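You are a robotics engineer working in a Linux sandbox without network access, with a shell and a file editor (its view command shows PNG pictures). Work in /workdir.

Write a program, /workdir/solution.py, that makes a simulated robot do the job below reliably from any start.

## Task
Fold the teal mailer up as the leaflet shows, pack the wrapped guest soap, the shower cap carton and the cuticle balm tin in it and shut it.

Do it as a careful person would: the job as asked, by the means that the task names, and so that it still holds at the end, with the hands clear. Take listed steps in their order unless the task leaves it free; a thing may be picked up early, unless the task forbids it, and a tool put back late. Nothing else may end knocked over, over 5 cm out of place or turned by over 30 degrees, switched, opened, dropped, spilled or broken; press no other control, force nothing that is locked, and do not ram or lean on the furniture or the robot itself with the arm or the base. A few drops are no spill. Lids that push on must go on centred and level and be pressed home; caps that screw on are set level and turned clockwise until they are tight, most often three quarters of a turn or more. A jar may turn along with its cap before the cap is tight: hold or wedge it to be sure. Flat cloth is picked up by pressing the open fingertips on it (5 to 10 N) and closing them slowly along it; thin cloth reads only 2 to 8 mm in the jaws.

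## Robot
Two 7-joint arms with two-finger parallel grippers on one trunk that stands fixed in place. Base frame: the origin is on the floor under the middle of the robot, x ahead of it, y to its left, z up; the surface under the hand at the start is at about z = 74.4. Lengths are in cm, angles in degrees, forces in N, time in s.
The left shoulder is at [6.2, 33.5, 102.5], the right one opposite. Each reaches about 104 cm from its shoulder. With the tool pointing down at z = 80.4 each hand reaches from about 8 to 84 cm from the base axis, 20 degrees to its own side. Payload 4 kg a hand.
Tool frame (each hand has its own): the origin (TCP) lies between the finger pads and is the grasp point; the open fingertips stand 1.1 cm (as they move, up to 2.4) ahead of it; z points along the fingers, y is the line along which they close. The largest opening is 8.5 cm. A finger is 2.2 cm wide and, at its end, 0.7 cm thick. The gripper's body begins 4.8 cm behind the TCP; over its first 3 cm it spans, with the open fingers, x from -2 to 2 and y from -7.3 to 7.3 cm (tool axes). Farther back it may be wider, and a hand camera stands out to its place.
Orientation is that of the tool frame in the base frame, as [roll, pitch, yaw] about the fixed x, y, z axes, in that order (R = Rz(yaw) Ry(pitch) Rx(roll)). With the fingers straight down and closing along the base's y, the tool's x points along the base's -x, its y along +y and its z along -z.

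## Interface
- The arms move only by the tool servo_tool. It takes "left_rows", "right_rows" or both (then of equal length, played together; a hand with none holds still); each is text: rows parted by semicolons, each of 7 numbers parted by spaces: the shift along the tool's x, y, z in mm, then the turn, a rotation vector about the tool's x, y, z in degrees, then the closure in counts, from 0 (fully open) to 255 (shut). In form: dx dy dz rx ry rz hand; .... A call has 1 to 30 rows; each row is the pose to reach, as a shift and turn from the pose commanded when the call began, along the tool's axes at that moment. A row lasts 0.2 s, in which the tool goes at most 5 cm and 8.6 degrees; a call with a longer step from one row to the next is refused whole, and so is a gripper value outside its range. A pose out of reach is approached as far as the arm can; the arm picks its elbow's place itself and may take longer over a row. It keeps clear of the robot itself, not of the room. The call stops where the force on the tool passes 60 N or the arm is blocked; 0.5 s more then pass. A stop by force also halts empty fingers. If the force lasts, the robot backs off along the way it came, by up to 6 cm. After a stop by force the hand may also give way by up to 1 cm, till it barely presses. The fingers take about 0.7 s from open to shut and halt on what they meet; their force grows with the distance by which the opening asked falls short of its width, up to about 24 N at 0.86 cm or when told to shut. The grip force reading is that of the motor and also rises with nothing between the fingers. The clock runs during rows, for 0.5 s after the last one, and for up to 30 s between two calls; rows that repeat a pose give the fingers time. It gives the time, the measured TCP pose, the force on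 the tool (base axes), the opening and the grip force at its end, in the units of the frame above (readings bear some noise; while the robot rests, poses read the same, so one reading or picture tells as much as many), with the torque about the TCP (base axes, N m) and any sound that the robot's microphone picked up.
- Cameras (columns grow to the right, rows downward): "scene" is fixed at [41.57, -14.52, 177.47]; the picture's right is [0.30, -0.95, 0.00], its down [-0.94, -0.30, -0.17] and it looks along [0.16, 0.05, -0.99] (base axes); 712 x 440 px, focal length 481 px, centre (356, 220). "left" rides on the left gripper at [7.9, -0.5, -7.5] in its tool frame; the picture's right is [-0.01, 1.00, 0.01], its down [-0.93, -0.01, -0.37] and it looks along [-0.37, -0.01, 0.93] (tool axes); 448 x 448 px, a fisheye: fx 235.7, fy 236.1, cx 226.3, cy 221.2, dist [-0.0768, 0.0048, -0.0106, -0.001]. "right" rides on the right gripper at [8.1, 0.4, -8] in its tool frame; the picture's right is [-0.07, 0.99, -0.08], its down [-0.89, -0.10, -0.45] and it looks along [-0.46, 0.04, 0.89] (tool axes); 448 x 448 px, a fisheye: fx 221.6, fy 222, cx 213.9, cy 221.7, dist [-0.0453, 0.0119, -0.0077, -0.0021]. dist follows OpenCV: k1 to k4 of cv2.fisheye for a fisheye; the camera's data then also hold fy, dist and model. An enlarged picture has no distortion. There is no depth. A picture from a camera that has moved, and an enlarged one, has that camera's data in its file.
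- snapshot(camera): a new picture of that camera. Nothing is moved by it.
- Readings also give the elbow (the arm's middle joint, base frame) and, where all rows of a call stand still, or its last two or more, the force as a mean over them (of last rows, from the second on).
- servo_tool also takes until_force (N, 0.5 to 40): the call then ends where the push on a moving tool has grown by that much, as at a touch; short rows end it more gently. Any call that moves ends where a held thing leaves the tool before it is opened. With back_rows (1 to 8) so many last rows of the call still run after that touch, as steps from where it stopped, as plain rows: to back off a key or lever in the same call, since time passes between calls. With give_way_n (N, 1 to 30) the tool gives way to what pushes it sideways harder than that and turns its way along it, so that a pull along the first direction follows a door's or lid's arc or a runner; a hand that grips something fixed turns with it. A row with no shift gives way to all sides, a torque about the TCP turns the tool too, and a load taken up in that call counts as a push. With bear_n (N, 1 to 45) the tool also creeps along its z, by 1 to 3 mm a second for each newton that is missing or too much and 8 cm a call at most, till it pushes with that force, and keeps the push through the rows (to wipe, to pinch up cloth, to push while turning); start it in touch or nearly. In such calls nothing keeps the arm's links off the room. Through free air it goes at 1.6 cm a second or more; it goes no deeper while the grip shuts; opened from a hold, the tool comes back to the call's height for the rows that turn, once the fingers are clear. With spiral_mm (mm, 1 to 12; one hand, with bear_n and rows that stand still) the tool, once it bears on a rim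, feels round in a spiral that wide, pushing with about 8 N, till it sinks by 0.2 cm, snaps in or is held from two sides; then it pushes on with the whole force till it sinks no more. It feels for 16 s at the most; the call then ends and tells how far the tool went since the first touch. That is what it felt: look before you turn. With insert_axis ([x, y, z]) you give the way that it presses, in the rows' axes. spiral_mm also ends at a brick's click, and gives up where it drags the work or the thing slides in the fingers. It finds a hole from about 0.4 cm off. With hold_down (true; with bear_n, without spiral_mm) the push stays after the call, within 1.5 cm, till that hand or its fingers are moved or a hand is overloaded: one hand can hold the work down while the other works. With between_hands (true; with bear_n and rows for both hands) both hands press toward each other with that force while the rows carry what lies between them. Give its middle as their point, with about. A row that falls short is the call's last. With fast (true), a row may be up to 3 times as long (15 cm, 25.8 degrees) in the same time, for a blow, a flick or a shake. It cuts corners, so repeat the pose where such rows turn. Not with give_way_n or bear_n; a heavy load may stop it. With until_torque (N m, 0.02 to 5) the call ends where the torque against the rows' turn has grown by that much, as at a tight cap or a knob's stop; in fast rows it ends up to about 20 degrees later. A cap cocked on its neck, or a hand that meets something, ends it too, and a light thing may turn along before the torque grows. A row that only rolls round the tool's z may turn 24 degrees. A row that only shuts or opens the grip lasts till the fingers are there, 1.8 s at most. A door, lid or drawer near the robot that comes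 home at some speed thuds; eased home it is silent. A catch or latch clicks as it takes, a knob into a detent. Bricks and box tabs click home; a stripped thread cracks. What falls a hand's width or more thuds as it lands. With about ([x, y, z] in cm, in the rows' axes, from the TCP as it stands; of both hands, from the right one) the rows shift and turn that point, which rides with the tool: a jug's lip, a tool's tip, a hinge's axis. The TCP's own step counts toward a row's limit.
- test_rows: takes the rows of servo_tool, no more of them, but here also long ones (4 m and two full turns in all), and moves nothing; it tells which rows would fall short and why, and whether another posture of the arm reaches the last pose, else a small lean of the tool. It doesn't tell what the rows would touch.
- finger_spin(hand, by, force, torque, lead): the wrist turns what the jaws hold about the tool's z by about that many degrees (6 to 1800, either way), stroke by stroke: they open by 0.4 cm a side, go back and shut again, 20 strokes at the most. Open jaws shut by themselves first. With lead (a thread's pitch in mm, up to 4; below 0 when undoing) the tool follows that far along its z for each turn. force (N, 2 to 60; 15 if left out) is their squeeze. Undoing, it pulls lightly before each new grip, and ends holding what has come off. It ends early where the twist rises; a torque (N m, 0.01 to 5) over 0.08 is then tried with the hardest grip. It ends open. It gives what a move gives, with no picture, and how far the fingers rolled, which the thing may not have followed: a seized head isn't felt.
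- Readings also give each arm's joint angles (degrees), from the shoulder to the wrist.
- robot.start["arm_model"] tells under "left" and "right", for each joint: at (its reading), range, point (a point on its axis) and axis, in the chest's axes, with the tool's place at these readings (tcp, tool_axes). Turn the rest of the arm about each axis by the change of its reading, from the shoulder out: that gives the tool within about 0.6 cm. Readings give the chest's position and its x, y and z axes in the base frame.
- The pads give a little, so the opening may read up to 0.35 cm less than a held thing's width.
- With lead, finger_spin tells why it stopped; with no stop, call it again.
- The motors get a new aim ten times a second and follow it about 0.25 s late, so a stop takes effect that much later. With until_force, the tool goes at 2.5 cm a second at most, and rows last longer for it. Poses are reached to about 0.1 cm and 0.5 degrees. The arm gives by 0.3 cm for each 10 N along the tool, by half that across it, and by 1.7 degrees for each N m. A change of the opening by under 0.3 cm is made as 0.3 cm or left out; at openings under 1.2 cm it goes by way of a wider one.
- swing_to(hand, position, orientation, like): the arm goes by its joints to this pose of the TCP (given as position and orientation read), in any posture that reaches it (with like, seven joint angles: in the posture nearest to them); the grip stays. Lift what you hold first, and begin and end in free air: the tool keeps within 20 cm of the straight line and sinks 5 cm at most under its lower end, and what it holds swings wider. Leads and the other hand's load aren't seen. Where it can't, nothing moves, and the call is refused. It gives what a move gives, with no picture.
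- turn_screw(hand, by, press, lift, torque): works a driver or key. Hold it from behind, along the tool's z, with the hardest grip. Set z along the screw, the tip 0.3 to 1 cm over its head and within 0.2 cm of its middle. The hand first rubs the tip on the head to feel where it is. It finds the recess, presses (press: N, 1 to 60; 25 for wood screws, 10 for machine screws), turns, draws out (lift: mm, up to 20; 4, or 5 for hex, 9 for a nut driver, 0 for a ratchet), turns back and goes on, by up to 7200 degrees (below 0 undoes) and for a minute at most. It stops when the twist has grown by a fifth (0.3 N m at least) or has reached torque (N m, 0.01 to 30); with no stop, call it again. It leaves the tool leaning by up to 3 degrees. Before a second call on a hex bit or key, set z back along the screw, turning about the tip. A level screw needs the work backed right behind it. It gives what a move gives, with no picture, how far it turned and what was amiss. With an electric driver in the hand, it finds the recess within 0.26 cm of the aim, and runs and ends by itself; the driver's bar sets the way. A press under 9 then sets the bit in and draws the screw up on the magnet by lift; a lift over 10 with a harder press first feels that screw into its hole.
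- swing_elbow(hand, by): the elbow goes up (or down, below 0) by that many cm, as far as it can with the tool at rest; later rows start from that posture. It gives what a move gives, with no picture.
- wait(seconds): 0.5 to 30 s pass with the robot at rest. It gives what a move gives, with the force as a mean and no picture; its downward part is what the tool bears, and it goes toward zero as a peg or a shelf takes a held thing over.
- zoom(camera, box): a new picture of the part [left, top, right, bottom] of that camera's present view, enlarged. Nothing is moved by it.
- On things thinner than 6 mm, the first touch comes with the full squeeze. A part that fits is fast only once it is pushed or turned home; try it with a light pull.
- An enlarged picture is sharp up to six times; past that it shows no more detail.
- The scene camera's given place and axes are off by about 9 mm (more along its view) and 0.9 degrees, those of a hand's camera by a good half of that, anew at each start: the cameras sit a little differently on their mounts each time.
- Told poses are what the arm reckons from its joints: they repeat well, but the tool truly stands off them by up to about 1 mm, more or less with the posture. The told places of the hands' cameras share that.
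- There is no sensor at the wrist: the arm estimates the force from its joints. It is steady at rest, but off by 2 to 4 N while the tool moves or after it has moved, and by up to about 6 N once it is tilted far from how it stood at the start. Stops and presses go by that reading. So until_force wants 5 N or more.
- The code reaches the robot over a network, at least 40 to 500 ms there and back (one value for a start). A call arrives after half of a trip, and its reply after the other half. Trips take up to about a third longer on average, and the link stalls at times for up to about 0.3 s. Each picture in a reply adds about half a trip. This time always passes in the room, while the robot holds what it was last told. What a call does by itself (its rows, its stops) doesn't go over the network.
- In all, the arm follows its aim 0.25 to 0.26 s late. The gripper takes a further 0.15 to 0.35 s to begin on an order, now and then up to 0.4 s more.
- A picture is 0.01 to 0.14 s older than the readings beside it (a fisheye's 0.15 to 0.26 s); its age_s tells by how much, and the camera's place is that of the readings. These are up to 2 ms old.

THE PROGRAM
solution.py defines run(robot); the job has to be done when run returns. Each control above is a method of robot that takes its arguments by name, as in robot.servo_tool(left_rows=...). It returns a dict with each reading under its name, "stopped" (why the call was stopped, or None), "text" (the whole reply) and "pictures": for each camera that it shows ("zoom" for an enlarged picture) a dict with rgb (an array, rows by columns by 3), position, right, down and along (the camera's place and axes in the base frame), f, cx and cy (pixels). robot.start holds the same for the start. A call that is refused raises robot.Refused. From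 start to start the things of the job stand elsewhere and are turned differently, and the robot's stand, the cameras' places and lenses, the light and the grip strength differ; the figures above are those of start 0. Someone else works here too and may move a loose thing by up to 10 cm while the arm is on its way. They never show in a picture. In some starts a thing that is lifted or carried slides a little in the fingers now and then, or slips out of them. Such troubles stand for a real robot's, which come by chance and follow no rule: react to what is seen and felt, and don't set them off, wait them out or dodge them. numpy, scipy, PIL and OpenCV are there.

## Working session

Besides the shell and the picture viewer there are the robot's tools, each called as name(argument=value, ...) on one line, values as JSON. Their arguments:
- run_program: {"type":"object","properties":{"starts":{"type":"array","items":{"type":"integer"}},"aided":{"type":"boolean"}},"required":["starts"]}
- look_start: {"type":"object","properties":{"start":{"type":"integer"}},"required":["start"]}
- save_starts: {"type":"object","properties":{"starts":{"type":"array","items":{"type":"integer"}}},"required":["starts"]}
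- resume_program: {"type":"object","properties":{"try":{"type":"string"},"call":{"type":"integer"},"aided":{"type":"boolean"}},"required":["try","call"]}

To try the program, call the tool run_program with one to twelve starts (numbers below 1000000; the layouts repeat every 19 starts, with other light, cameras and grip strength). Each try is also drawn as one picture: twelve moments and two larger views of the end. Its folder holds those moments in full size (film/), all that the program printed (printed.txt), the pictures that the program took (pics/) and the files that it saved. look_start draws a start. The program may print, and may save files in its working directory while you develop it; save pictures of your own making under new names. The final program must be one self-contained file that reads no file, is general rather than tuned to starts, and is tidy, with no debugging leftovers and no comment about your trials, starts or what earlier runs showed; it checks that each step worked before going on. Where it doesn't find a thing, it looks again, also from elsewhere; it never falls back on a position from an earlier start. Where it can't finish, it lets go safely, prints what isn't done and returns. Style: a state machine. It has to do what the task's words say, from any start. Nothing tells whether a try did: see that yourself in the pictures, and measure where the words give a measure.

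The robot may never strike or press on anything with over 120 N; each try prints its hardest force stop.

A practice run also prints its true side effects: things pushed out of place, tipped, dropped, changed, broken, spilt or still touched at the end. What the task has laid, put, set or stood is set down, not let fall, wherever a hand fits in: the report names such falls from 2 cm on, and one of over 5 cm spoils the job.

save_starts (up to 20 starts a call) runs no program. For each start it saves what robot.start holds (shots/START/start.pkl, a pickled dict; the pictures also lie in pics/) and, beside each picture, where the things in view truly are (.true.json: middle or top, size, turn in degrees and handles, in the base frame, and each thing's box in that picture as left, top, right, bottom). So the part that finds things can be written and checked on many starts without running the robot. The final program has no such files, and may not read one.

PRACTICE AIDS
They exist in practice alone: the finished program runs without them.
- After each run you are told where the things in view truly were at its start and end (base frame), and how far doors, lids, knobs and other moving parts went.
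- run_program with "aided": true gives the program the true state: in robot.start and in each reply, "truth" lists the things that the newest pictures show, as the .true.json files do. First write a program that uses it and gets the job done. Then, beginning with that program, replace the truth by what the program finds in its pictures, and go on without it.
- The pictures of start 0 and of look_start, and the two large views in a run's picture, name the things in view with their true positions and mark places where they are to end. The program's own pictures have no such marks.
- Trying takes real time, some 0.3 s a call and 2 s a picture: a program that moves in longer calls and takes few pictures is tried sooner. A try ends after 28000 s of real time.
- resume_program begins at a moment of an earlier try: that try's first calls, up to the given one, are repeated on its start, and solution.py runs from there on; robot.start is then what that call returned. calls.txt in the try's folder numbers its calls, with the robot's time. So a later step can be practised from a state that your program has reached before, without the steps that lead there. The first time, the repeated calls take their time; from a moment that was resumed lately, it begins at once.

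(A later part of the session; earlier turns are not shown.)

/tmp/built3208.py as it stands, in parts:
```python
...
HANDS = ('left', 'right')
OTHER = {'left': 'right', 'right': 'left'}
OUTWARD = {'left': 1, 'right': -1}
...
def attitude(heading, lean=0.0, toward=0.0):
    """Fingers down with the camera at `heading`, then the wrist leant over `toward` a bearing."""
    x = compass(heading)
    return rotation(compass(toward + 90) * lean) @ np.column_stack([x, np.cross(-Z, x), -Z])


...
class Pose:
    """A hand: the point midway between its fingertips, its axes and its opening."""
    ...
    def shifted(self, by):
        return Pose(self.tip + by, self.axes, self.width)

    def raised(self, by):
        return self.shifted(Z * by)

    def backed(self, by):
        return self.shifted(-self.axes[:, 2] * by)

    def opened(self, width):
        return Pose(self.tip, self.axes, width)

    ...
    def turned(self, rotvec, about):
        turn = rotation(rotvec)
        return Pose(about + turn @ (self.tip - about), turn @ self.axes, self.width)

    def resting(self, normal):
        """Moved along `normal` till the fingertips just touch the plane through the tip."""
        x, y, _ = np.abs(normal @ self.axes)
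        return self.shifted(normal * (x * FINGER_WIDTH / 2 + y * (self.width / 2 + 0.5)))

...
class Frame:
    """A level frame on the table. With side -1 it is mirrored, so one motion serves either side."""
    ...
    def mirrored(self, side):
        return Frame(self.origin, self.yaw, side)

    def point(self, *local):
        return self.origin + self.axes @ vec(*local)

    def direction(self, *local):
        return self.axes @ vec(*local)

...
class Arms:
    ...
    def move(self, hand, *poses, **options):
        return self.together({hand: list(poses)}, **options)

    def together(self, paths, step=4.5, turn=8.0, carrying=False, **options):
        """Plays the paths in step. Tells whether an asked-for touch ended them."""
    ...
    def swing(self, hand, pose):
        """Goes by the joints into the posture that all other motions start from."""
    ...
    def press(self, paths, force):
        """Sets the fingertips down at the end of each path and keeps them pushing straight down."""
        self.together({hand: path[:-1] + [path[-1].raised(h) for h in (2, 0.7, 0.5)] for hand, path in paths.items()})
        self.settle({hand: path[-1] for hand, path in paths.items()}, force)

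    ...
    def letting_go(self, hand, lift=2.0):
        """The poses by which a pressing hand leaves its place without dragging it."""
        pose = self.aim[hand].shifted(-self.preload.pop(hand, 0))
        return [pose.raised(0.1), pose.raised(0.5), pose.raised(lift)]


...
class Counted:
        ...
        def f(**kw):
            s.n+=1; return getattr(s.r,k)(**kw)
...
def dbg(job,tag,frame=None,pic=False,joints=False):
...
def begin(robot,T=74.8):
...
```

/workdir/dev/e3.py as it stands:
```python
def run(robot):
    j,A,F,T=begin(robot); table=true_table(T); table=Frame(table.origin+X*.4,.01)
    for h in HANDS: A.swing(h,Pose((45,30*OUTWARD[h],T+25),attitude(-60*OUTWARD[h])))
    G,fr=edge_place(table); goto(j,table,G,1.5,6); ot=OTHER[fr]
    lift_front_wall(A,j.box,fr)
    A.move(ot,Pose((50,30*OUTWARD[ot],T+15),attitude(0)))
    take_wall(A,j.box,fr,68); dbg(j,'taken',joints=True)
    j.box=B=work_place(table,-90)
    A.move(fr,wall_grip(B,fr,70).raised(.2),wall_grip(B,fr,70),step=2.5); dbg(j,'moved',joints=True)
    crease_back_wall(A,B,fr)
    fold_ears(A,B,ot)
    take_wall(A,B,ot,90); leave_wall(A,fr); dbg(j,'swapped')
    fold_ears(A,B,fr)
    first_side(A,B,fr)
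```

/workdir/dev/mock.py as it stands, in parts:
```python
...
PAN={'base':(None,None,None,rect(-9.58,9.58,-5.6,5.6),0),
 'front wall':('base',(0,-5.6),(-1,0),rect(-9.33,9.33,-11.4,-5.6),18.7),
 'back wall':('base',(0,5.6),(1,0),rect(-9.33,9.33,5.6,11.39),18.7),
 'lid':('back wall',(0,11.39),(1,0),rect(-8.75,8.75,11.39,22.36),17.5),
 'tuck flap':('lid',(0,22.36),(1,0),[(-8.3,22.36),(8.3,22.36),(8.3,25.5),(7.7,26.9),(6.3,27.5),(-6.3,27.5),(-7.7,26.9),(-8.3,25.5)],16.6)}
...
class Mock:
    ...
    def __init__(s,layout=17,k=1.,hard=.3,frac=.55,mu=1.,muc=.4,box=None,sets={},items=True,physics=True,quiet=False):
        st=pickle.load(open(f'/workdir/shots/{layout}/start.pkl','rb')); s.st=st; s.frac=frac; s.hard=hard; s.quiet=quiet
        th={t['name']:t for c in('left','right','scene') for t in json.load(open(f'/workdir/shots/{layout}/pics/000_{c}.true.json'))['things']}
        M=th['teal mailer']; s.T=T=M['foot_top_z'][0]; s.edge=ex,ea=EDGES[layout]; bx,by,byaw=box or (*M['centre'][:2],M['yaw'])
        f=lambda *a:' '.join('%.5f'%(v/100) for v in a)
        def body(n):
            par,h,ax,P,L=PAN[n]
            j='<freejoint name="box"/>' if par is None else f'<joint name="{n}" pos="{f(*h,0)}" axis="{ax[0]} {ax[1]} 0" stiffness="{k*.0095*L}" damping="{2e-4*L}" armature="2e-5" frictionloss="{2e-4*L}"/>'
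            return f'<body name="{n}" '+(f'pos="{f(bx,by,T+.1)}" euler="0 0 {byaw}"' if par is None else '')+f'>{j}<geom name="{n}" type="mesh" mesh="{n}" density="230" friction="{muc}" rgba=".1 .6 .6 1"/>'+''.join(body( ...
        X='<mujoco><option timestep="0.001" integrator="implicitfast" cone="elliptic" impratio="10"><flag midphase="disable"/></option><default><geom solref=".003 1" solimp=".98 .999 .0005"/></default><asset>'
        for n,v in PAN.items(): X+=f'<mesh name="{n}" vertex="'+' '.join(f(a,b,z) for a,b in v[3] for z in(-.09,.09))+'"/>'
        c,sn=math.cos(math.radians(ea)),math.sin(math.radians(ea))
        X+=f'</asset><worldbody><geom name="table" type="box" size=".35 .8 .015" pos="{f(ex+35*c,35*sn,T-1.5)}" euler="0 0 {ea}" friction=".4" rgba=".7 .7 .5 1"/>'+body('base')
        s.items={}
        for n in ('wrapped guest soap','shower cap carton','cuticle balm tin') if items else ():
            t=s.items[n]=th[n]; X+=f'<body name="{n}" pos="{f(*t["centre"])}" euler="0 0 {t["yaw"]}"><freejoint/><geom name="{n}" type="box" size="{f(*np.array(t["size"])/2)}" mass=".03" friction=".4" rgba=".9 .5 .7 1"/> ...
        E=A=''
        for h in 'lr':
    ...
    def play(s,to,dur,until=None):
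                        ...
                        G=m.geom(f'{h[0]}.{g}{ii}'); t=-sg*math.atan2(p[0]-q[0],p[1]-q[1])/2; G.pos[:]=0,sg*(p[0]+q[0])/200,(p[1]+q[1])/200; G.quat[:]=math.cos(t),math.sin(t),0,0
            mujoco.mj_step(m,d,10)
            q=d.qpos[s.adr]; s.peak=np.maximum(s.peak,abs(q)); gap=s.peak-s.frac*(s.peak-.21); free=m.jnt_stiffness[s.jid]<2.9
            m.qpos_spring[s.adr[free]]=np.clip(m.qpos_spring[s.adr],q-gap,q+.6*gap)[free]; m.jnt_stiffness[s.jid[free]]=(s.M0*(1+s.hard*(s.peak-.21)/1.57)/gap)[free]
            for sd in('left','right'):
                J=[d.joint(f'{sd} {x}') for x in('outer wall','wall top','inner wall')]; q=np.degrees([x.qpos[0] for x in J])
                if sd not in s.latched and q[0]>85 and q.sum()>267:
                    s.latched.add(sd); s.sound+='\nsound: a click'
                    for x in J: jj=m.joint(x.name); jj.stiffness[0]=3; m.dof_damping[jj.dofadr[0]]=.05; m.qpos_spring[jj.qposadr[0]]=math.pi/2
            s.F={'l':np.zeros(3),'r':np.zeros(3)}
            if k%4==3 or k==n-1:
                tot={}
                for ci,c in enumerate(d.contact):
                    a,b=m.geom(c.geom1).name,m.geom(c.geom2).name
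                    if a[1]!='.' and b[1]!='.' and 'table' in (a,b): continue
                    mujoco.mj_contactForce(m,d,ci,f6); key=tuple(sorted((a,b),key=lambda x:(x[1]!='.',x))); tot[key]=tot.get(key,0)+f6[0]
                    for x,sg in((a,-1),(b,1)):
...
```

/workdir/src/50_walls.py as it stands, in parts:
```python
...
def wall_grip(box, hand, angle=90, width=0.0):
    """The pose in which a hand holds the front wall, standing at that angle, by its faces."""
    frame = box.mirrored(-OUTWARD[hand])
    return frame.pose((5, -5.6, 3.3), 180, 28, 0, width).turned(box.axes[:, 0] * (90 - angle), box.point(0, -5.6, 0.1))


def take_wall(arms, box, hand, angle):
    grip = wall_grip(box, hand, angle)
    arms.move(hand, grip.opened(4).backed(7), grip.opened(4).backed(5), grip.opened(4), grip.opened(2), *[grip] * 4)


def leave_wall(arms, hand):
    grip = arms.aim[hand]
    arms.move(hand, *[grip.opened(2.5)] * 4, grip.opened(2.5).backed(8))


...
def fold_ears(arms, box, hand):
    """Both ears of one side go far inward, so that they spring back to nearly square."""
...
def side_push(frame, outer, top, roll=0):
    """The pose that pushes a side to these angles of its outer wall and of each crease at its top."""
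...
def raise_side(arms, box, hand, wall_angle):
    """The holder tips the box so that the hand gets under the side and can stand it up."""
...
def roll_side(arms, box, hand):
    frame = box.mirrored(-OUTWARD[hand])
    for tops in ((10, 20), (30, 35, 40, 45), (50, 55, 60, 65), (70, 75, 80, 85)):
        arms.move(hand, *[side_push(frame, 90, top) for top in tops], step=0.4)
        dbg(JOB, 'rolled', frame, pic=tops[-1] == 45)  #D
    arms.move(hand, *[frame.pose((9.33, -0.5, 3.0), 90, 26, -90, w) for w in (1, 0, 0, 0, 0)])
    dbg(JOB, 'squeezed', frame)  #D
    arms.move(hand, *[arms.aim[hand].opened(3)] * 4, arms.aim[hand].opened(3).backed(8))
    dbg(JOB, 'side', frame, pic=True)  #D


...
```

resume_program(try="027_start17", call=67, aided=true)

```text
start 17: the program ran to its end; ended at 169 s after 9 calls; force stops 0; side effects: none; picture: runs/028_start17/film.png
truly, at the start (base frame, cm): teal mailer middle [51.9, 2.8, 74.9], turned -97.0 degrees; wrapped guest soap middle [64.2, -23.4, 75.7], turned -145.0 degrees; teal mailer inside top [52.3, 2.8, 75.0], turned -97.0 degrees; shower cap carton middle [40.5, -25.9, 75.7], turned -27.0 degrees; cuticle balm tin middle [47.4, 33.3, 75.6], turned -134.0 degrees; teal mailer right inner wall middle [49.7, -15.8, 74.9], turned to 0.0 degrees (shut 90.0, open 0.0); teal mailer right wall top middle [50.1, -12.7, 74.9], turned to 0.0 degrees (shut 90.0, open 0.0); teal mailer right outer wall middle [50.4, -9.6, 74.9], turned to -0.0 degrees (shut 90.0, open 0.0); teal mailer left front ear middle [45.1, 15.5, 74.9], turned to -0.0 degrees (shut 90.0, open 0.0); teal mailer right back ear middle [58.8, -9.9, 74.9], turned to 0.0 degrees (shut 90.0, open 0.0); teal mailer right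 front ear middle [42.3, -7.9, 74.9], turned to -0.0 degrees (shut 90.0, open 0.0); teal mailer left outer wall middle [53.4, 15.2, 74.9], turned to -0.0 degrees (shut 90.0, open 0.0); teal mailer left wall top middle [53.8, 18.3, 74.9], turned to 0.0 degrees (shut 90.0, open 0.0); teal mailer front wall middle [43.5, 3.8, 74.9], turned to 0.0 degrees (shut 90.0, open 0.0); teal mailer left inner wall middle [54.2, 21.4, 74.9], turned to 0.0 degrees (shut 90.0, open 0.0); teal mailer right lid wing middle [67.6, -10.1, 74.9], turned to 0.0 degrees (shut 90.0, open 0.0)
truly, at the end (base frame, cm): teal mailer middle [46.0, -0.9, 74.9], turned -87.0 degrees; wrapped guest soap middle [64.2, -23.4, 75.7], turned -145.0 degrees; teal mailer inside top [46.4, -0.9, 75.0], turned -87.0 degrees; shower cap carton middle [40.5, -25.9, 75.7], turned -27.0 degrees; cuticle balm tin middle [44.7, 36.2, 75.6], turned -146.0 degrees; teal mailer right wall top middle [46.4, -10.3, 80.8], turned to 80.5 degrees (shut 90.0, open 0.0); teal mailer right front ear middle [42.9, -10.4, 77.9], turned to 89.8 degrees (shut 90.0, open 0.0); teal mailer left lid wing middle [52.3, 10.3, 86.3], turned to 0.9 degrees (shut 90.0, open 0.0); teal mailer right inner wall middle [46.4, -10.0, 78.0], turned to 98.7 degrees (shut 90.0, open 0.0); teal mailer right outer wall middle [46.4, -10.5, 77.8], turned to 89.6 degrees (shut 90.0, open 0.0); teal mailer left inner wall middle [45.1, 17.7, 75.6], turned to 0.0 degrees (shut 90.0, open 0.0); teal mailer front wall middle [40.0, -1.2, 77.8], turned to 83.2 degrees (shut 90.0, open 0.0); teal mailer right lid wing middle [53.3, -11.5, 86.3], turned to -0.7 degrees (shut 90.0, open 0.0); teal mailer left wall top middle [45.2, 14.7, 75.4], turned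 to 0.0 degrees (shut 90.0, open 0.0); teal mailer left back ear middle [49.0, 8.6, 77.9], turned to 88.7 degrees (shut 90.0, open 0.0); teal mailer left outer wall middle [45.4, 11.5, 75.1], turned to 4.2 degrees (shut 90.0, open 0.0)
truly, parts that move: teal mailer right inner wall turns from 90 (shut) to 0 (open) degrees: 0 at the start, 0 to 107.1 on the way, 98.7 at the end; teal mailer right wall top turns from 90 (shut) to 0 (open) degrees: 0 at the start, 0 to 100 on the way, 80.5 at the end; teal mailer right outer wall turns from 90 (shut) to 0 (open) degrees: -0 at the start, -0 to 90.4 on the way, 89.6 at the end; teal mailer left front ear turns from 90 (shut) to 0 (open) degrees: -0 at the start, -0 to 172 on the way, 81.1 at the end; teal mailer right back ear turns from 90 (shut) to 0 (open) degrees: 0 at the start, -2.2 to 172 on the way, 89.5 at the end; teal mailer right front ear turns from 90 (shut) to 0 (open) degrees: -0 at the start, -0 to 169.8 on the way, 89.8 at the end; teal mailer left outer wall turns from 90 (shut) to 0 (open) degrees: -0 at the start, -0 to 19.8 on the way, 4.2 at the end; teal mailer left wall top turns from 90 (shut) to 0 (open) degrees: 0 at the start, 0 to 0.1 on the way, 0 at the end
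```

```bash
cd /workdir && dev/L
```

```text
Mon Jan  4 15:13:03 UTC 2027
sq #2 t=160 |l[-8.3 1.9 6.1] F[ 0 -2 6] w8.5 |r[ 9.1 -0. 2.7] F[-1 -2 -2] w2.3 |M[0. 0. 0.1] 0 0 lbe=89 lfe=83 llw=2 low=5 rbe=90 rfe=90 riw=63 rlw=-1 row=89 rwt=100
sq #3 t=161 |l[-8.3 1.9 6.1] F[ 0 -2 6] w8.5 |r[8.8 0. 1.2] F[-5 -1 4] w2.4 |M[0. 0. 0.1] 0 0 fw=91 lbe=89 lfe=83 llw=2 low=5 rbe=90 rfe=90 riw=64 row=89 rwt=100
sq #4 t=162 |l[-8.2 1.9 6.1] F[ 2 -1 6] w8.5 |r[ 8.9 -0. 1.2] F[-4 -2 3] w1.8 |M[ 0.1 -0. 0.1] 0 0 fw=91 lbe=89 lfe=82 llw=2 low=5 rbe=90 rfe=90 riw=76 row=89 rwt=91
sq #5 t=164 |l[-8.3 1.9 6.1] F[ 1 -1 6] w8.5 |r[9.5 0. 1.2] F[ 0 -3 4] w0.6 |M[ 0.1 -0. 0.1] 0 0 fw=91 lbe=89 lfe=81 llw=2 low=4 rbe=90 rfe=90 riw=107 row=90 rwt=73
open #6 t=166 |l[-8.3 1.9 6.1] F[ 1 -1 6] w8.5 |r[ 9.4 -0. 0.9] F[ 1 -2 -2] w3.0 |M[ 0.1 -0.1 0.1] 0 0 fw=91 lbe=89 lfe=81 llw=2 low=4 rbe=90 rfe=90 riw=102 row=90 rwt=78
out #7 t=167 |l[-8.3 1.9 6.1] F[ 2 -1 6] w8.5 |r[ 9.4 -3.5 8.1] F[-1 -1 -1] w3.0 |M[ 0.1 -0.1 0.1] 0 0 lbe=89 lfe=81 llw=2 low=4 rbe=90 rfe=90 riw=101 rlw=-1 row=90 rwt=78
off #9 t=169 |l[-15.8 1.9 11. ] F[ 1 -2 -1] w8.5 |r[ 9.4 -3.5 8.1] F[-1 -2 -1] w3.0 |M[ 0.9 -1. 0.1] 3 0 fw=83 lbe=89 llw=1 rbe=90 rfe=90 riw=99 rlw=-1 row=90 rwt=80
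```

```bash
cd /workdir && python3 - <<'E'
s=open('dev/mock.py').read()
s=s.replace('''frictionloss="{2e-4*L}"''','''frictionloss="{1e-4*L}" range="-170 {100 if "top" in n else 172}"''')
s=s.replace("m.qpos_spring[jj.qposadr[0]]=math.pi/2","m.qpos_spring[jj.qposadr[0]]=math.radians(80 if 'top' in x.name else 99.5 if 'inner' in x.name else 90)")
s=s.replace('<flag midphase="disable"/>','<flag midphase="disable" multiccd="enable"/>')
open('dev/mock.py','w').write(s)
s=open('src/50_walls.py').read()
a=s.index("    for tops in ((10, 20)"); b=s.index("    dbg(JOB, 'squeezed'")
s=s[:a]+'''    arms.move(hand, *[side_push(frame, 90, top) for top in range(5, 81, 5)], step=0.4)
    dbg(JOB, 'rolled', frame)  #D
    arms.move(hand, *[frame.pose((u, 0, z), 90, 26, -90, w) for u, z, w in ((8.8, 2.6, 2.2), (8.8, 1.2, 2.4), (9.1, 1.2, 1.4), *[(9.35, 1.2, 0)] * 5)], step=0.5)
'''+s[b:]
s+='''

def second_side(arms, box, hand):
    holder, frame = OTHER[hand], box.mirrored(-OUTWARD[hand])
    take_wall(arms, box, holder, 90)
    arms.move(hand, *arms.letting_go(hand), arms.aim[hand].raised(2.5).backed(9))
    raise_side(arms, box, hand, 85)
    arms.move(holder, wall_grip(box, holder))
    roll_side(arms, box, hand)
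    leave_wall(arms, holder)
'''
open('src/50_walls.py','w').write(s)
open('src/70_lid.py','w').write('''

# ------------------------------------------------------------------- the lid

def on_lid(box, pose, lid, tuck=0.0):
    """A pose that is given for the upright lid, carried along as the tuck flap and the lid fold."""
    axis = box.direction(box.side, 0, 0)
    return pose.turned(axis * tuck, box.point(0, 5.8, 16.85)).turned(axis * lid, box.point(0, 5.8, 5.9))


def fold_wings(arms, box):
    """Each hand takes a wing and turns it in, and together they lower the wings into the box."""
    def both(stages, **options):
        paths = {}
        for hand in HANDS:
            frame = box.mirrored(-OUTWARD[hand])
            paths[hand] = [on_lid(frame, frame.pose((11.1, 5.8 + back, 13.4 + up), 180, 0, 0, width)
                                  .turned(-Z * wing * frame.side, frame.point(8.75, 5.8, 0)), lid)
                           for width, back, up, wing, lid in stages]
        arms.together(paths, **options)

    both([(5, 1, 11, 0, 0), (5, 1, 0, 0, 0), (2.5, 0.5, 0, 0, 0)] + [(0, 0, 0, 0, 0)] * 4)
    dbg(JOB, 'wings taken', box, pic=True)  #D
    both([(0, 0, 0, wing, 0) for wing in range(0, 97, 8)] + [(0, 0, 0.1, 96, lid) for lid in range(0, 61, 6)])
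    dbg(JOB, 'wings in', box, pic=True, joints=True)  #D


def crease_tuck(arms, box, hand):
    holder, frame = OTHER[hand], box.mirrored(-OUTWARD[hand])

    def grip(lid, tuck=0, width=0.0, up=0.0):
        return on_lid(frame, frame.pose((1.5, 5.8, 20 + up), 0, 65, 0, width), lid, tuck)

    def release(which):
        pose = arms.aim[which].opened(1.5)
        arms.move(which, *[pose] * 4, pose.backed(10))

    release(hand)
    arms.move(hand, grip(60, 0, 3, 5).backed(7), grip(60, 0, 3, 4), grip(60, 0, 3), *[grip(60)] * 5)
    dbg(JOB, 'tuck taken', box, pic=True, joints=True)  #D
    release(holder)
    arms.move(holder, box.mirrored(-OUTWARD[holder]).pose((18, -4, 16), 90, 30, 0))
    arms.move(hand, *[grip(lid, (60 - lid) * 1.5) for lid in range(56, 27, -4)], *[grip(28, tuck) for tuck in range(55, 96, 8)])
    dbg(JOB, 'tuck bent', box, pic=True, joints=True)  #D
    arms.move(hand, grip(30, 75), grip(34, 60), grip(38, 46), *[grip(38, 46, 2.5)] * 4, grip(38, 46, 2.5, 5))
    dbg(JOB, 'tuck free', box)  #D


def tuck_in(arms, box, hand):
    holder, frame = OTHER[hand], box.mirrored(-OUTWARD[hand])
    rim = box.mirrored(-OUTWARD[holder]).pose((10.2, -1, 6.0), 180, 0, 0)
    back = box.mirrored(-OUTWARD[holder])

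    def pushing(lid, tuck):
        spot = on_lid(frame, frame.pose((0, 5.9, 19.8), 90), lid, tuck)
        return Pose(spot.tip, frame.pose((0, 0, 0), 180, 15, -90).axes).resting(spot.axes[:, 0])

    arms.together({holder: [back.pose(tip, 90, 45, 25) for tip in ((16, 9, 12), (3, 9, 3), (3, 7.2, 3))],
                   hand: [pushing(38, 46).raised(6).shifted(frame.direction(0, -4, 0)), pushing(38, 46).raised(4)]})
    arms.move(hand, *[pushing(38 + (tuck - 46) / 6, tuck) for tuck in range(46, 111, 8)], step=1)
    dbg(JOB, 'tuck under', box)  #D
    arms.move(hand, *[pushing(lid, min(110, 176 - lid)) for lid in range(52, 74, 3)], step=1)
    dbg(JOB, 'tuck in', box, pic=True)  #D
    top = [on_lid(back, back.pose((3, 5.9, 14), 90), lid).tip for lid in (55, 65, 75, 82, 90)]
    axes = back.pose((0, 0, 0), 90, 35, 10).axes
    arms.move(holder, back.pose((3, 9, 12), 90, 45, 25), *[Pose(tip, axes).resting(Z) for tip in top[:3]])
    arms.move(hand, arms.aim[hand].shifted(frame.direction(0, -3, 1)), arms.aim[hand].shifted(frame.direction(8, -4, 6)))
    arms.move(holder, *[Pose(tip, axes).resting(Z) for tip in top[3:]], step=0.5)
    dbg(JOB, 'pressed', box)  #D
    arms.move(holder, arms.aim[holder].raised(8))
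    dbg(JOB, 'shut', box, pic=True)  #D
''')
E
cat > dev/e6.py <<'E'
def run(robot):
    j,A,F,T=begin(robot); B=F
    for h in HANDS: A.swing(h,Pose((50,25*OUTWARD[h],T+28),attitude(-90*OUTWARD[h])))
    dbg(j,'s')
    fold_wings(A,B); crease_tuck(A,B,'right'); tuck_in(A,B,'right')
E
cat >> dev/e3.py <<'E'
    second_side(A,B,ot)
E
dev/M e3.py "quiet=1,items=0" | tail -n 9; echo;  N=6 dev/M e6.py "quiet=1,items=0,box=(47,0,-90),sets={'ear':89,' wall':90,'front wall':86,'back wall':86}"
```

```text
rolled |M[ 0.1 -1.1 0.1] -6 0 bw=85 fw=92 lbe=88 lfe=77 llw=4 l=1 rbe=91 rfe=90 riw=62 row=91 rwt=98  >> base/rfe:2 l.inlink1/llw:2 l.pad0/lfe:7 l.pad1/llw:1 lfe/low:2 r.pad0/row:9 r.pad1/riw:2 rfe/row:4
  ! sound: a click
squeezed |M[-0. -2. 0.1] -0 0 bw=83 fw=83 lbe=88 lfe=87 low=2 rbe=89 rfe=89 riw=100 row=90 rwt=80  >> base/rfe:2 l.inlink1/llw:5 l.pad0/lfe:6 r.knee1/riw:5 r.pad0/row:26 r.pad1/riw:27 rbe/riw:3 rbe/rwt:2 rfe/riw:6 rfe/row:2 rfe/rwt:4
side |M[-0. -2. 0.1] -0 0 bw=83 fw=83 lbe=88 lfe=87 low=2 rbe=90 rfe=90 riw=100 row=90 rwt=80  >> r.pad0/row:4 r.pad1/riw:4 rfe/rwt:2
under |M[-2.6 0.5 2.7] -22 16 bw=83 fw=83 lbe=89 lfe=88 low=2 rbe=90 rfe=90 riw=99 row=89 rwt=80  >> l.inlink1/llw:1 l.pad0/lfe:8 r.inlink1/riw:6 r.inlink1/rwt:7 r.pad1/fw:49 rfe/riw:2 rfe/rwt:5
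raised |M[-3.2 1.3 0.8] -28 7 bw=83 fw=83 lbe=88 lfe=88 low=3 rbe=91 rfe=91 riw=99 row=90 rwt=80  >> r.inlink1/riw:5 r.inlink1/rwt:2 r.pad1/fw:3 rbe/rwt:2 rfe/riw:2 rfe/rwt:7
rolled |M[-3. 3.2 4. ] -26 45 bw=83 fw=82 lbe=88 lfe=88 low=3 l=-37 rbe=89 rfe=90 riw=99 rlw=-10 row=89 rwt=79  >> l.pad0/fw:39 r.inlink0/riw:10 r.inlink1/riw:11 r.pad1/fw:2 r.wrist/rlw:2 rbe/riw:3 rbe/rwt:4 rfe/riw:8 rfe/rwt:18
squeezed |M[-2.4 4.8 5.3] -17 69 bw=83 fw=82 lbe=88 lfe=68 low=4 l=-60 rbe=89 rfe=90 riw=100 rlw=-12 row=89 rwt=80  >> l.pad0/fw:13 l.pad0/lfe:33 l.pad1/lfe:21 r.inlink0/riw:7 r.link0/riw:3 r.palm/riw:8 r.palm/rwt:9 r.wrist/rlw:1 rbe/riw:2 rbe/rwt:2 rfe/riw:14 rfe/rwt:29
side |M[-4.6 10.9 4.4] -14 51 bw=83 fw=83 lbe=88 lfe=86 low=3 l=-43 rbe=90 rfe=90 riw=99 rlw=-5 row=90 rwt=80  >> l.pad0/fw:1 l.pad0/lfe:4 r.link0/riw:3 r.palm/rwt:4 r.wrist/rlw:0 rbe/riw:3 rbe/rwt:2 rfe/riw:9 rfe/rwt:21

s |M[0. 0. 0.1] 0 0 bw=85 fw=86 lbe=89 lfe=89 liw=100 low=90 lwt=80 rbe=89 rfe=89 riw=100 row=90 rwt=80
wings taken |M[-0. 0.1 0.1] 0 0 bw=89 fw=87 lbe=89 lfe=89 liw=100 low=90 lwt=80 l=1 rbe=89 rfe=89 riw=100 row=90 rwt=80  >> l.pad0/llw:24 l.pad1/llw:24 r.pad0/rlw:24 r.pad1/rlw:24
wings in |M[-0. 0.3 0.1] 0 0 bw=92 fw=87 lbe=89 lfe=89 liw=100 llw=96 low=90 lwt=80 l=58 rbe=89 rfe=89 riw=100 rlw=96 row=90 rwt=80 tf=-3  >> l.link0/tf:0 l.pad0/llw:30 l.pad1/llw:30 r.link1/tf:0 r.pad0/rlw:30 r.pad1/rlw:30 WARN {'l:j4': 142.0, 'r:j4': 142.0}
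tuck taken |M[0.2 0.4 0.2] 1 1 bw=92 fw=87 lbe=90 lfe=89 liw=100 llw=93 low=90 lwt=80 l=59 rbe=89 rfe=89 riw=100 rlw=88 row=90 rwt=80 tf=-2  >> base/lbe:2 l.link0/tf:13 l.pad0/llw:48 l.pad1/llw:48 r.knee1/tf:2 r.pad0/rlw:1 r.pad0/tf:27 r.pad1/tf:31 WARN {'r:j4': 145.0, 'r:SHORT': 44.6}
tuck bent |M[ 0.8 13.7 5.5] -3 62 bw=83 fw=84 lbe=91 lfe=89 liw=100 llw=47 low=90 lwt=80 l=26 rbe=91 rfe=89 riw=99 rlw=47 row=90 rwt=80 tf=42  >> l.link0/tf:9 r.pad0/tf:35 r.pad1/tf:36 rbe/rwt:2 WARN {'l:j4': 145.0, 'l:SHORT': 8.8, 'r:j4': 144.8}
tuck free |M[1.9 9.3 5.5] -6 73 bw=83 fw=84 lbe=89 lfe=89 liw=100 llw=46 low=90 lwt=80 l=16 rbe=89 rfe=89 riw=100 rlw=46 row=90 rwt=80 tf=12  >> r.pad0/tf:35 r.pad1/tf:36 WARN {'r:SHORT': 7.0, 'r:j4': 145.0}
tuck under |M[0.8 0.5 7.9] -5 127 bw=90 fw=91 lbe=89 lfe=89 liw=99 llw=38 low=90 lwt=80 l=20 rbe=89 rfe=89 riw=99 rlw=37 row=90 rwt=80 tf=17  >> r.knee0/tf:0 r.pad0/bw:23 WARN {'r:SHORT': 15.5, 'r:j4': 145.0}
tuck in |M[1.4 0.5 6.9] -6 169 bw=92 fw=92 lbe=90 lfe=90 liw=99 llw=19 low=91 lwt=81 l=-77 rbe=91 rfe=90 riw=100 rlw=21 row=90 rwt=80 tf=17  >> base/lbe:4 base/rbe:4 l.inlink1/base:11 l.knee1/base:11 l.pad1/fw:3 lbe/low:2 lfe/low:2 r.pad0/bw:57 rbe/row:3
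pressed |M[1.4 1.8 6. ] -6 180 bw=83 fw=85 lbe=90 lfe=89 liw=99 llw=4 low=90 lwt=80 l=-86 rbe=90 rfe=89 riw=99 rlw=4 row=90 rwt=80 tf=17  >> l.inlink1/base:5 l.pad1/base:3 l.pad1/fw:6 l.plug/r.cam:2 l.plug/r.module:1 r.pad0/bw:6
shut |M[1.4 2.8 6.9] -5 169 bw=83 fw=85 lbe=90 lfe=89 liw=99 llw=25 low=90 lwt=80 l=-71 rbe=90 rfe=89 riw=99 rlw=26 row=90 rwt=80 tf=17  >> l.pad1/base:1
```

```bash
cd /workdir && cat > dev/ortho.py <<'E'
import sys,pickle,json,cv2,numpy as np
def ortho(n,S=4):
    st=pickle.load(open(f'/workdir/shots/{n}/start.pkl','rb')); c=st['pictures']['scene']
    th={t['name']:t for k in('left','right','scene') for t in json.load(open(f'/workdir/shots/{n}/pics/000_{k}.true.json'))['things']}
    T=th['teal mailer']['foot_top_z'][0]
    x,y=np.meshgrid(np.arange(100,20,-1/S),np.arange(62,-62,-1/S),indexing='ij'); d=np.stack([x,y,x*0+T],-1)-c['position']; z=d@c['along']
    im=cv2.remap(np.ascontiguousarray(c['rgb'][...,::-1]),np.float32(c['cx']+c['f']*(d@c['right'])/z),np.float32(c['cy']+c['f']*(d@c['down'])/z),1)
    for X in range(30,100,10):
        cv2.putText(im,str(X),(0,(100-X)*S),0,.35,(0,0,255))
        for Y in range(-60,61,20): cv2.circle(im,((62-Y)*S,(100-X)*S),1,(0,0,255),-1)
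    cv2.putText(im,str(n),(30,20),0,.7,(255,0,255),2); return im
a=[ortho(int(n)) for n in sys.argv[1:]]; a+=[a[0]*0]*(-len(a)%3)
cv2.imwrite('/workdir/dev/v.png',np.vstack([np.hstack(a[i:i+3]) for i in range(0,len(a),3)]))
E
python3 dev/ortho.py 8 3 1 14 11 12 13 9 16 10 0 4
```

```text
(no output)
```

View /workdir/dev/v.png

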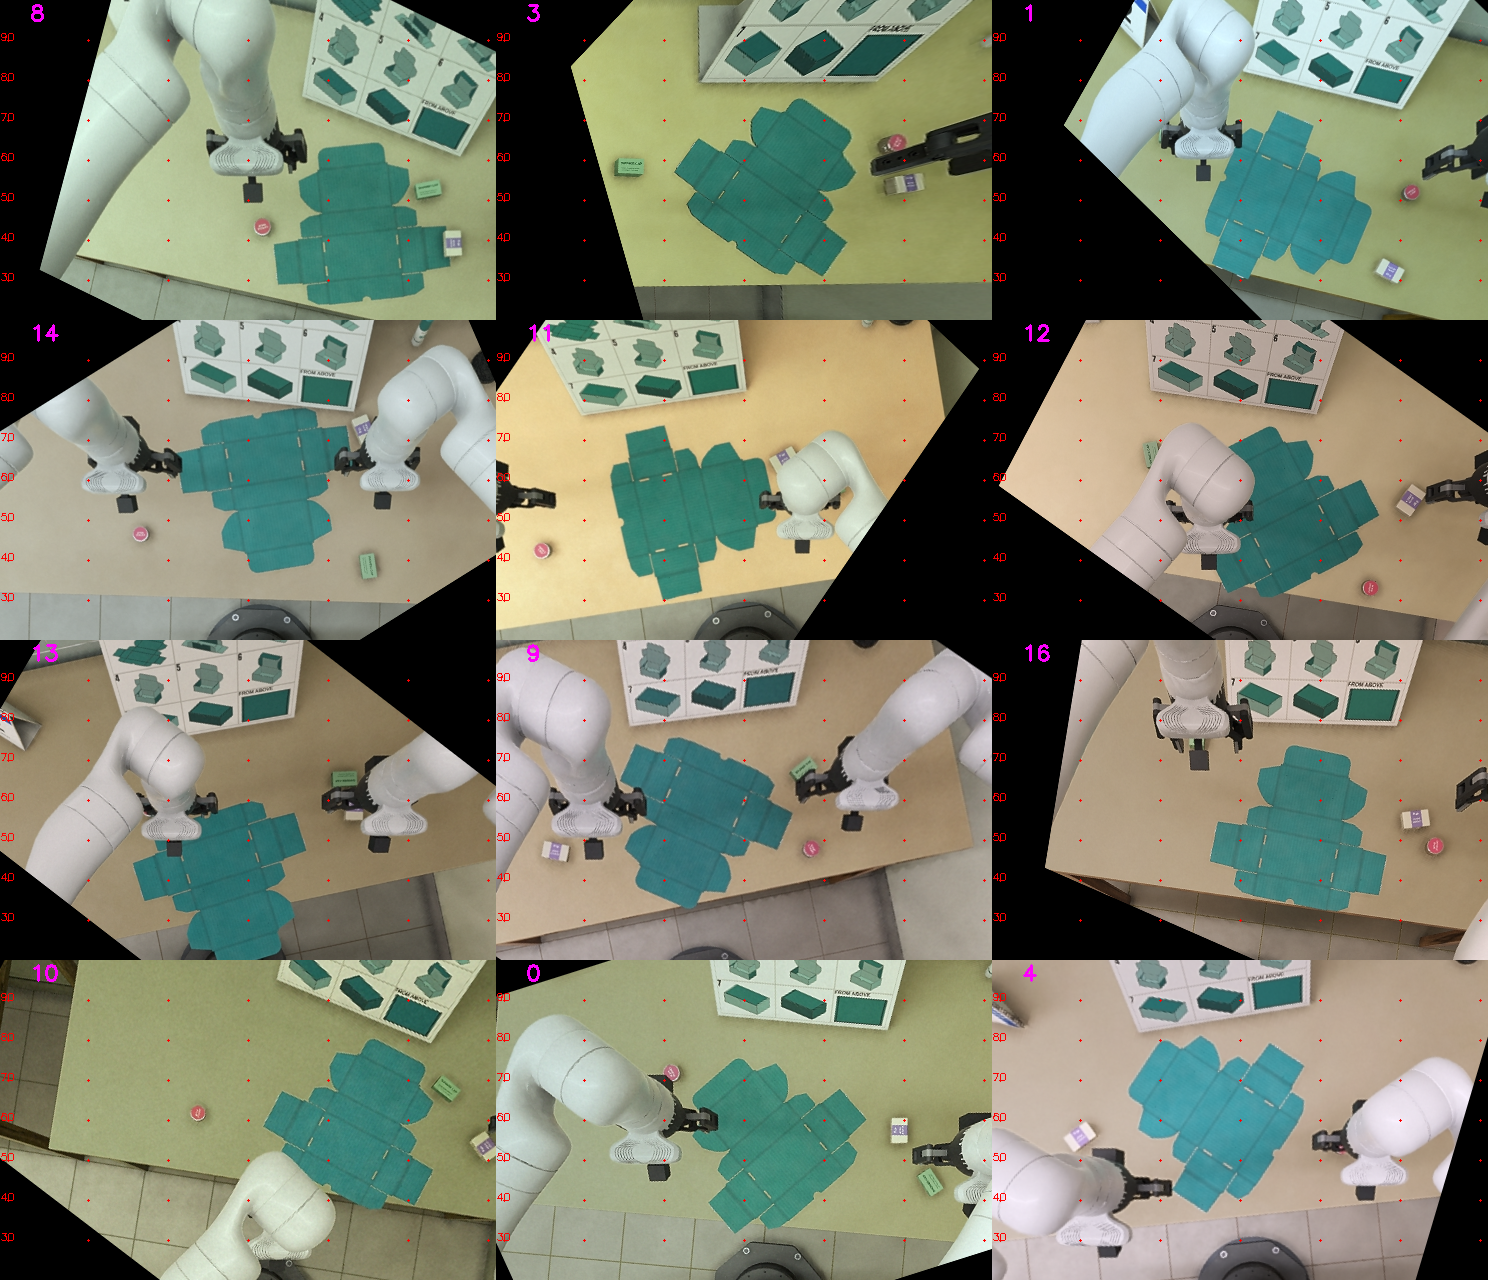

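```bash
cd /workdir && python3 - <<'E'
s=open('dev/mock.py').read()
s=s.replace('''<geom name="{n}" type="mesh" mesh="{n}" density''','''<geom name="{n}" {shape} density''')
s=s.replace("            par,h,ax,P,L=PAN[n]\n","""            par,h,ax,P,L=PAN[n]; lo,hi=np.min(P,0),np.max(P,0)
            shape=f'type="box" pos="{f(*(lo+hi)/2,0)}" size="{f(*(hi-lo)/2,.09)}"' if len(P)==4 and 'inner' not in n else f'type="mesh" mesh="{n}"'
""")
open('dev/mock.py','w').write(s)
s=open('src/50_walls.py').read()
s=s.replace("(5, -5.6, 3.3)","(4.2, -5.6, 3.3)")
open('src/50_walls.py','w').write(s)
s=open('src/70_lid.py').read()
s=s.replace("(11.1, 5.8 + back, 13.4 + up)","(11.7, 5.8 + back, 13 + up)").replace("range(0, 61, 6)","range(0, 57, 7)").replace("grip(60","grip(56").replace("(60 - lid) * 1.5) for lid in range(56","(56 - lid) * 1.7) for lid in range(52")
s=s.replace("pose.backed(10))","pose.backed(4), box.mirrored(-OUTWARD[which]).pose((19, -8, 14), 70, 50, -50, 1.5))")
s=s.replace("    arms.move(holder, box.mirrored(-OUTWARD[holder]).pose((18, -4, 16), 90, 30, 0))\n","")
open('src/70_lid.py','w').write(s)
s=open('dev/e3.py').read()
s=s.replace("    fold_ears(A,B,ot)","    j.box=B=Frame((51,0,T),-90); A.move(fr,wall_grip(B,fr,80).raised(.1),wall_grip(B,fr,80),step=2.5)\n    fold_ears(A,B,ot)")
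open('dev/e3.py','w').write(s)
E
dev/M e3.py "quiet=1,items=0" | tail -n 17 | cut -c1-250; echo;  N=6 dev/M e6.py "quiet=1,items=0,box=(54,0,-90),sets={'ear':89,' wall':90,'front wall':86,'back wall':86}" | sed -E 's/[lr](be|fe|iw|ow|wt)=[0-9-]+ //g'
```

```text
front ear |M[-0.1 0. 0.1] -0 0 bw=59 fw=89 lbe=89 lfe=88 l=-2 rbe=89 rfe=172  >> l.pad0/fw:24 l.pad1/fw:25 r.pad0/rbe:1 r.pad0/rfe:1 r.pad1/rfe:1
ears |M[ 0. -0. 0.1] -0 0 bw=58 fw=89 lbe=89 lfe=88 l=-2 rbe=89 rfe=89  >> l.pad0/fw:24 l.pad1/fw:24 r.pad1/rfe:1
under |M[-0.8 -0. 3.2] -0 19 bw=60 fw=69 lbe=88 lfe=88 low=19 l=-2 rbe=89 rfe=88 riw=-20 row=14 rwt=-11  >> l.pad0/fw:24 l.pad1/fw:24 r.knee1/riw:4
raised |M[-0.1 0. 0.1] 0 1 bw=59 fw=69 lbe=88 lfe=88 low=2 l=-2 rbe=91 rfe=91 riw=-3 row=91 rwt=3  >> l.pad0/fw:24 l.pad1/fw:24 r.inlink1/riw:0 r.knee1/riw:2 r.pad1/riw:1
upright |M[-0.1 0.1 0.1] -1 1 bw=92 fw=89 lbe=89 lfe=88 llw=9 low=2 l=4 rbe=89 rfe=88 riw=-11 row=40 rwt=-5  >> l.inlink1/llw:3 l.pad0/fw:24 l.pad1/fw:25 l.palm/llw:5 r.pad0/fw:24 r.pad1/fw:24 r.pad1/riw:0
held |M[-0.1 0. 0.1] -1 0 bw=91 fw=91 lbe=89 lfe=87 llw=4 low=2 l=2 rbe=89 rfe=88 riw=-11 row=40 rwt=-5  >> l.inlink1/llw:1 l.pad0/lfe:8 r.pad0/fw:24 r.pad1/fw:24
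raised |M[ 0.1 -0.1 0.2] -1 1 bw=91 fw=92 lbe=89 lfe=83 llw=5 low=1 l=2 rbe=90 rfe=90 riw=-2 row=91 rwt=3  >> l.inlink1/llw:1 l.pad0/lfe:8 lfe/low:2 r.inlink1/riw:1 r.pad1/riw:1
rolled |M[ 0.1 -0.2 0.1] -1 0 bw=90 fw=92 lbe=89 lfe=76 llw=5 l=2 rbe=90 rfe=90 riw=59 row=89 rwt=100  >> l.inlink1/llw:2 l.pad0/lfe:7 lfe/low:2 r.pad0/row:7 r.pad1/riw:2 rfe/row:2
  ! sound: a click
squeezed |M[-0.1 -0.2 0.1] -1 0 bw=90 fw=92 lbe=89 lfe=77 llw=7 l=2 rbe=89 rfe=89 riw=100 row=90 rwt=80  >> base/rfe:2 l.inlink1/llw:2 l.pad0/lfe:5 r.pad0/row:24 r.pad1/riw:25 rbe/riw:3 rfe/riw:4
side |M[-0. -0.3 0.1] -1 0 bw=90 fw=92 lbe=89 lfe=76 llw=5 l=2 rbe=89 rfe=89 riw=100 row=90 rwt=80  >> l.inlink1/llw:1 l.pad0/lfe:5 r.pad0/row:4 r.pad1/riw:5
under |M[-0.5 0. 3.3] 0 19 bw=83 fw=84 lbe=89 lfe=88 liw=1 low=6 lwt=1 rbe=90 rfe=89 riw=100 row=90 rwt=80  >> base/rfe:3 l.inlink1/llw:2 l.pad0/lfe:5 l.palm/llw:4 r.pad0/fw:24 r.pad1/fw:25
raised |M[0.2 0. 0.1] 0 0 bw=83 fw=84 lbe=89 lfe=89 liw=5 low=89 lwt=6 rbe=90 rfe=89 riw=100 row=90 rwt=80  >> l.inlink0/liw:0 l.knee0/liw:1 l.pad0/liw:1 r.pad0/fw:24 r.pad1/fw:24
rolled |M[0.1 0. 0.1] -0 0 bw=84 fw=90 lbe=90 lfe=90 liw=70 low=90 lwt=89 rbe=89 rfe=89 riw=100 row=90 rwt=80  >> l.pad0/liw:1 l.pad1/low:6 lbe/lwt:2 r.pad0/fw:24 r.pad1/fw:24
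  ! sound: a click
squeezed |M[0.1 0.1 0.1] -0 0 bw=83 fw=90 lbe=89 lfe=89 liw=100 low=90 lwt=80 rbe=89 rfe=89 riw=100 row=90 rwt=80  >> l.pad0/liw:27 l.pad1/low:25 lbe/liw:3 lbe/lwt:2 lfe/liw:3 r.pad0/fw:24 r.pad1/fw:24
side |M[0.1 0.1 0.1] -0 0 bw=83 fw=89 lbe=89 lfe=89 liw=100 low=90 lwt=80 rbe=89 rfe=89 riw=100 row=90 rwt=80  >> l.pad0/liw:4 l.pad1/low:5 r.pad0/fw:24 r.pad1/fw:24

s |M[ 0. -0. 0.1] 0 0 bw=85 fw=86 rwt=80
wings taken |M[-0. 0.2 0.1] -0 0 bw=90 fw=87  >> l.pad0/llw:24 l.pad1/llw:24 r.pad0/rlw:24 r.pad1/rlw:24
wings in |M[-0. 0.4 0.1] -0 0 bw=92 fw=87 llw=96 l=54 rlw=96  >> l.pad0/llw:31 l.pad1/llw:29 r.pad0/rlw:27 r.pad1/rlw:31
tuck taken |M[0. 0.3 0.1] 0 0 bw=92 fw=87 llw=96 l=54 rlw=88  >> l.pad0/llw:42 l.pad1/llw:43 r.pad0/rlw:1 r.pad0/tf:28 r.pad1/tf:30 WARN {'r:j4': 145.0, 'r:SHORT': 11.6}
tuck bent |M[ 0.5 13.8 5.3] -2 63 bw=83 fw=84 llw=47 l=23 rlw=47 tf=43  >> l.pad1/llw:1 llw/lwt:2 r.pad0/tf:36 r.pad1/tf:37 WARN {'l:j4': 145.0, 'l:SHORT': 11.5}
tuck free |M[1.9 9.3 5.5] -6 75 bw=83 fw=84 llw=47 l=13 rlw=47 tf=12  >> r.pad0/tf:33 r.pad1/tf:35
tuck under |M[1.5 4.4 6.9] -5 105 bw=90 fw=91 llw=45 l=22 rlw=45 tf=17  >> l.pad1/base:0 r.inlink0/tf:0 WARN {'l:j4': 144.8, 'r:j4': 142.4, 'l:j7': 166.4}
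tuck in |M[1.4 3.5 7.6] -4 117 bw=92 fw=91 llw=19 l=32 rlw=20 tf=-62  >> base/lbe:18 base/rbe:18 l.pad1/base:6 llw/lwt:20 r.pad0/lid:21 rlw/rwt:20
pressed |M[-0.8 2.2 6. ] 21 180 bw=83 fw=86 llw=4 l=-86 rlw=4 tf=-41  >> base/lbe:8 base/rbe:8 l.pad1/base:45 l.plug/r.cam:8 lbe/lwt:2 llw/lwt:7 r.pad0/bw:7 r.pad0/lid:32 rlw/rwt:7 WARN {'l:j7': 172.3}
shut |M[-1.2 3.2 6.9] 21 169 bw=83 fw=85 llw=25 l=-71 rlw=25 tf=-41  >> l.pad1/base:1
```

```bash
cd /workdir && python3 - <<'E'
s=open('src/70_lid.py').read()
s=s.replace("pose((19, -8, 14), 70, 50, -50, 1.5))","pose((19, -5, 15), 60, 50, -25, 1.5))")
s=s.replace("""    release(holder)
""","""    release(holder)
    rim = box.mirrored(-OUTWARD[holder]).pose((10.3, 0, 5.85), 180, 18, 0)
    arms.press({holder: [rim.shifted(frame.direction(-8, 0, 5)), rim]}, 14)
    dbg(JOB, 'rim', box)  #D
""")
s=s.replace("""    rim = box.mirrored(-OUTWARD[holder]).pose((10.2, -1, 6.0), 180, 0, 0)
""","")
a=s.index("    arms.together({holder: [back.pose(tip"); b=s.index("    arms.move(hand, *[pushing(38 +")
s=s[:a]+"    arms.move(hand, pushing(38, 46).shifted(frame.direction(4, -5, 6)), pushing(38, 46).raised(4))\n"+s[b:]
s=s.replace("frame.pose((0, 0, 0), 180, 15, -90).axes","frame.pose((0, 0, 0), 180, 35, -40).axes").replace("frame.pose((0, 5.9, 19.8), 90)","frame.pose((3, 5.9, 19.8), 90)")
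s=s.replace("arms.move(holder, back.pose((3, 9, 12), 90, 45, 25),","arms.move(holder, *arms.letting_go(holder, 8),").replace("90, 35, 10).axes","150, 30, 10).axes")
open('src/70_lid.py','w').write(s)
E
N=6 dev/M e6.py "quiet=1,items=0,box=(54,0,-90),sets={'ear':89,' wall':90,'front wall':86,'back wall':86}" | sed -E 's/[lr](be|fe|iw|ow|wt)=[0-9-]+ //g'
```

```text
s |M[ 0. -0. 0.1] 0 0 bw=85 fw=86 rwt=80
wings taken |M[-0. 0.2 0.1] -0 0 bw=90 fw=87  >> l.pad0/llw:24 l.pad1/llw:24 r.pad0/rlw:24 r.pad1/rlw:24
wings in |M[-0. 0.4 0.1] -0 0 bw=92 fw=87 llw=96 l=54 rlw=96  >> l.pad0/llw:31 l.pad1/llw:29 r.pad0/rlw:27 r.pad1/rlw:31
tuck taken |M[0. 0.3 0.1] 0 0 bw=92 fw=87 llw=96 l=54 rlw=88  >> l.pad0/llw:39 l.pad1/llw:41 r.pad0/rlw:1 r.pad0/tf:25 r.pad1/tf:27 WARN {'r:j4': 144.8}
base/lbe:2 base/rbe:2 l.link0/tf:13 l.pad1/llw:1 r.pad0/tf:42 r.pad1/tf:44 WARN {'l:j4': 144.8}Traceback (most recent call last):
  File "/tmp/built3533.py", line 509, in crease_tuck
    arms.press({holder: [rim.shifted(frame.direction(-8, 0, 5)), rim]}, 14)
    ~~~~~~~~~~^^^^^^^^^^^^^^^^^^^^^^^^^^^^^^^^^^^^^^^^^^^^^^^^^^^^^^^^^^^^^
  File "/tmp/built3533.py", line 235, in press
    self.settle({hand: path[-1] for hand, path in paths.items()}, force)
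    ~~~~~~~~~~~^^^^^^^^^^^^^^^^^^^^^^^^^^^^^^^^^^^^^^^^^^^^^^^^^^^^^^^^^
  File "/tmp/built3533.py", line 250, in settle
    raise Setback('the fingertips found nothing to press on')
Setback: the fingertips found nothing to press on
```

```bash
cd /workdir && python3 - <<'E'
s=open('src/70_lid.py').read()
s=s.replace("        arms.move(which, *[pose] * 4, pose.backed(4), box.mirrored(-OUTWARD[which]).pose((19, -5, 15), 60, 50, -25, 1.5))",
"""        side = box.mirrored(-OUTWARD[which])
        arms.move(which, *[pose] * 4, pose.backed(3.5), pose.backed(3.5).shifted(side.direction(3, 0, 0)), pose.shifted(side.direction(8, 0, 0)), side.pose((19, -2, 14), 70, 45, -40, 1.5))""")
open('src/70_lid.py','w').write(s)
E
N=6 dev/M e6.py "quiet=1,items=0,box=(54,0,-90),sets={'ear':89,' wall':90,'front wall':86,'back wall':86}" | sed -E 's/[lr](be|fe|iw|ow|wt)=[0-9-]+ //g' | tail -n +4
```

```text
tuck taken |M[0. 0.3 0.1] 0 0 bw=92 fw=87 llw=96 l=54 rlw=88  >> l.pad0/llw:42 l.pad1/llw:43 r.pad0/rlw:1 r.pad0/tf:26 r.pad1/tf:30 WARN {'r:j4': 145.0, 'r:SHORT': 1.6}
base/lbe:2 base/rbe:2 l.pad1/llw:1 r.knee0/tf:23 r.pad0/tf:55 r.pad1/tf:56 WARN {'l:j4': 145.0, 'l:SHORT': 1.6}Traceback (most recent call last):
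  File "/tmp/built3553.py", line 510, in crease_tuck
    arms.press({holder: [rim.shifted(frame.direction(-8, 0, 5)), rim]}, 14)
    ~~~~~~~~~~^^^^^^^^^^^^^^^^^^^^^^^^^^^^^^^^^^^^^^^^^^^^^^^^^^^^^^^^^^^^^
  File "/tmp/built3553.py", line 235, in press
    self.settle({hand: path[-1] for hand, path in paths.items()}, force)
    ~~~~~~~~~~~^^^^^^^^^^^^^^^^^^^^^^^^^^^^^^^^^^^^^^^^^^^^^^^^^^^^^^^^^
  File "/tmp/built3553.py", line 250, in settle
    raise Setback('the fingertips found nothing to press on')
Setback: the fingertips found nothing to press on
```

```bash
cd /workdir && sed -i "s/^    release(holder)$/    release(holder)\n    dbg(JOB, 'rel', box, pic=True)  #D/" src/70_lid.py && N=4 dev/M e6.py "quiet=0,items=0,box=(54,0,-90),sets={'ear':89,' wall':90,'front wall':86,'back wall':86}" 2>&1| sed -E 's/[lr](be|fe|iw|ow|wt)=[0-9-]+ //g' | sed -n 4,5p
```

```text
    ~~~~~~~~~~^^^^^^^^^^^^^^^^^^^^^^^^^^^^^^^^^^^^^^^^^^^^^^^^^^^^^^^^^^^^^
  File "/tmp/built3575.py", line 235, in press
```

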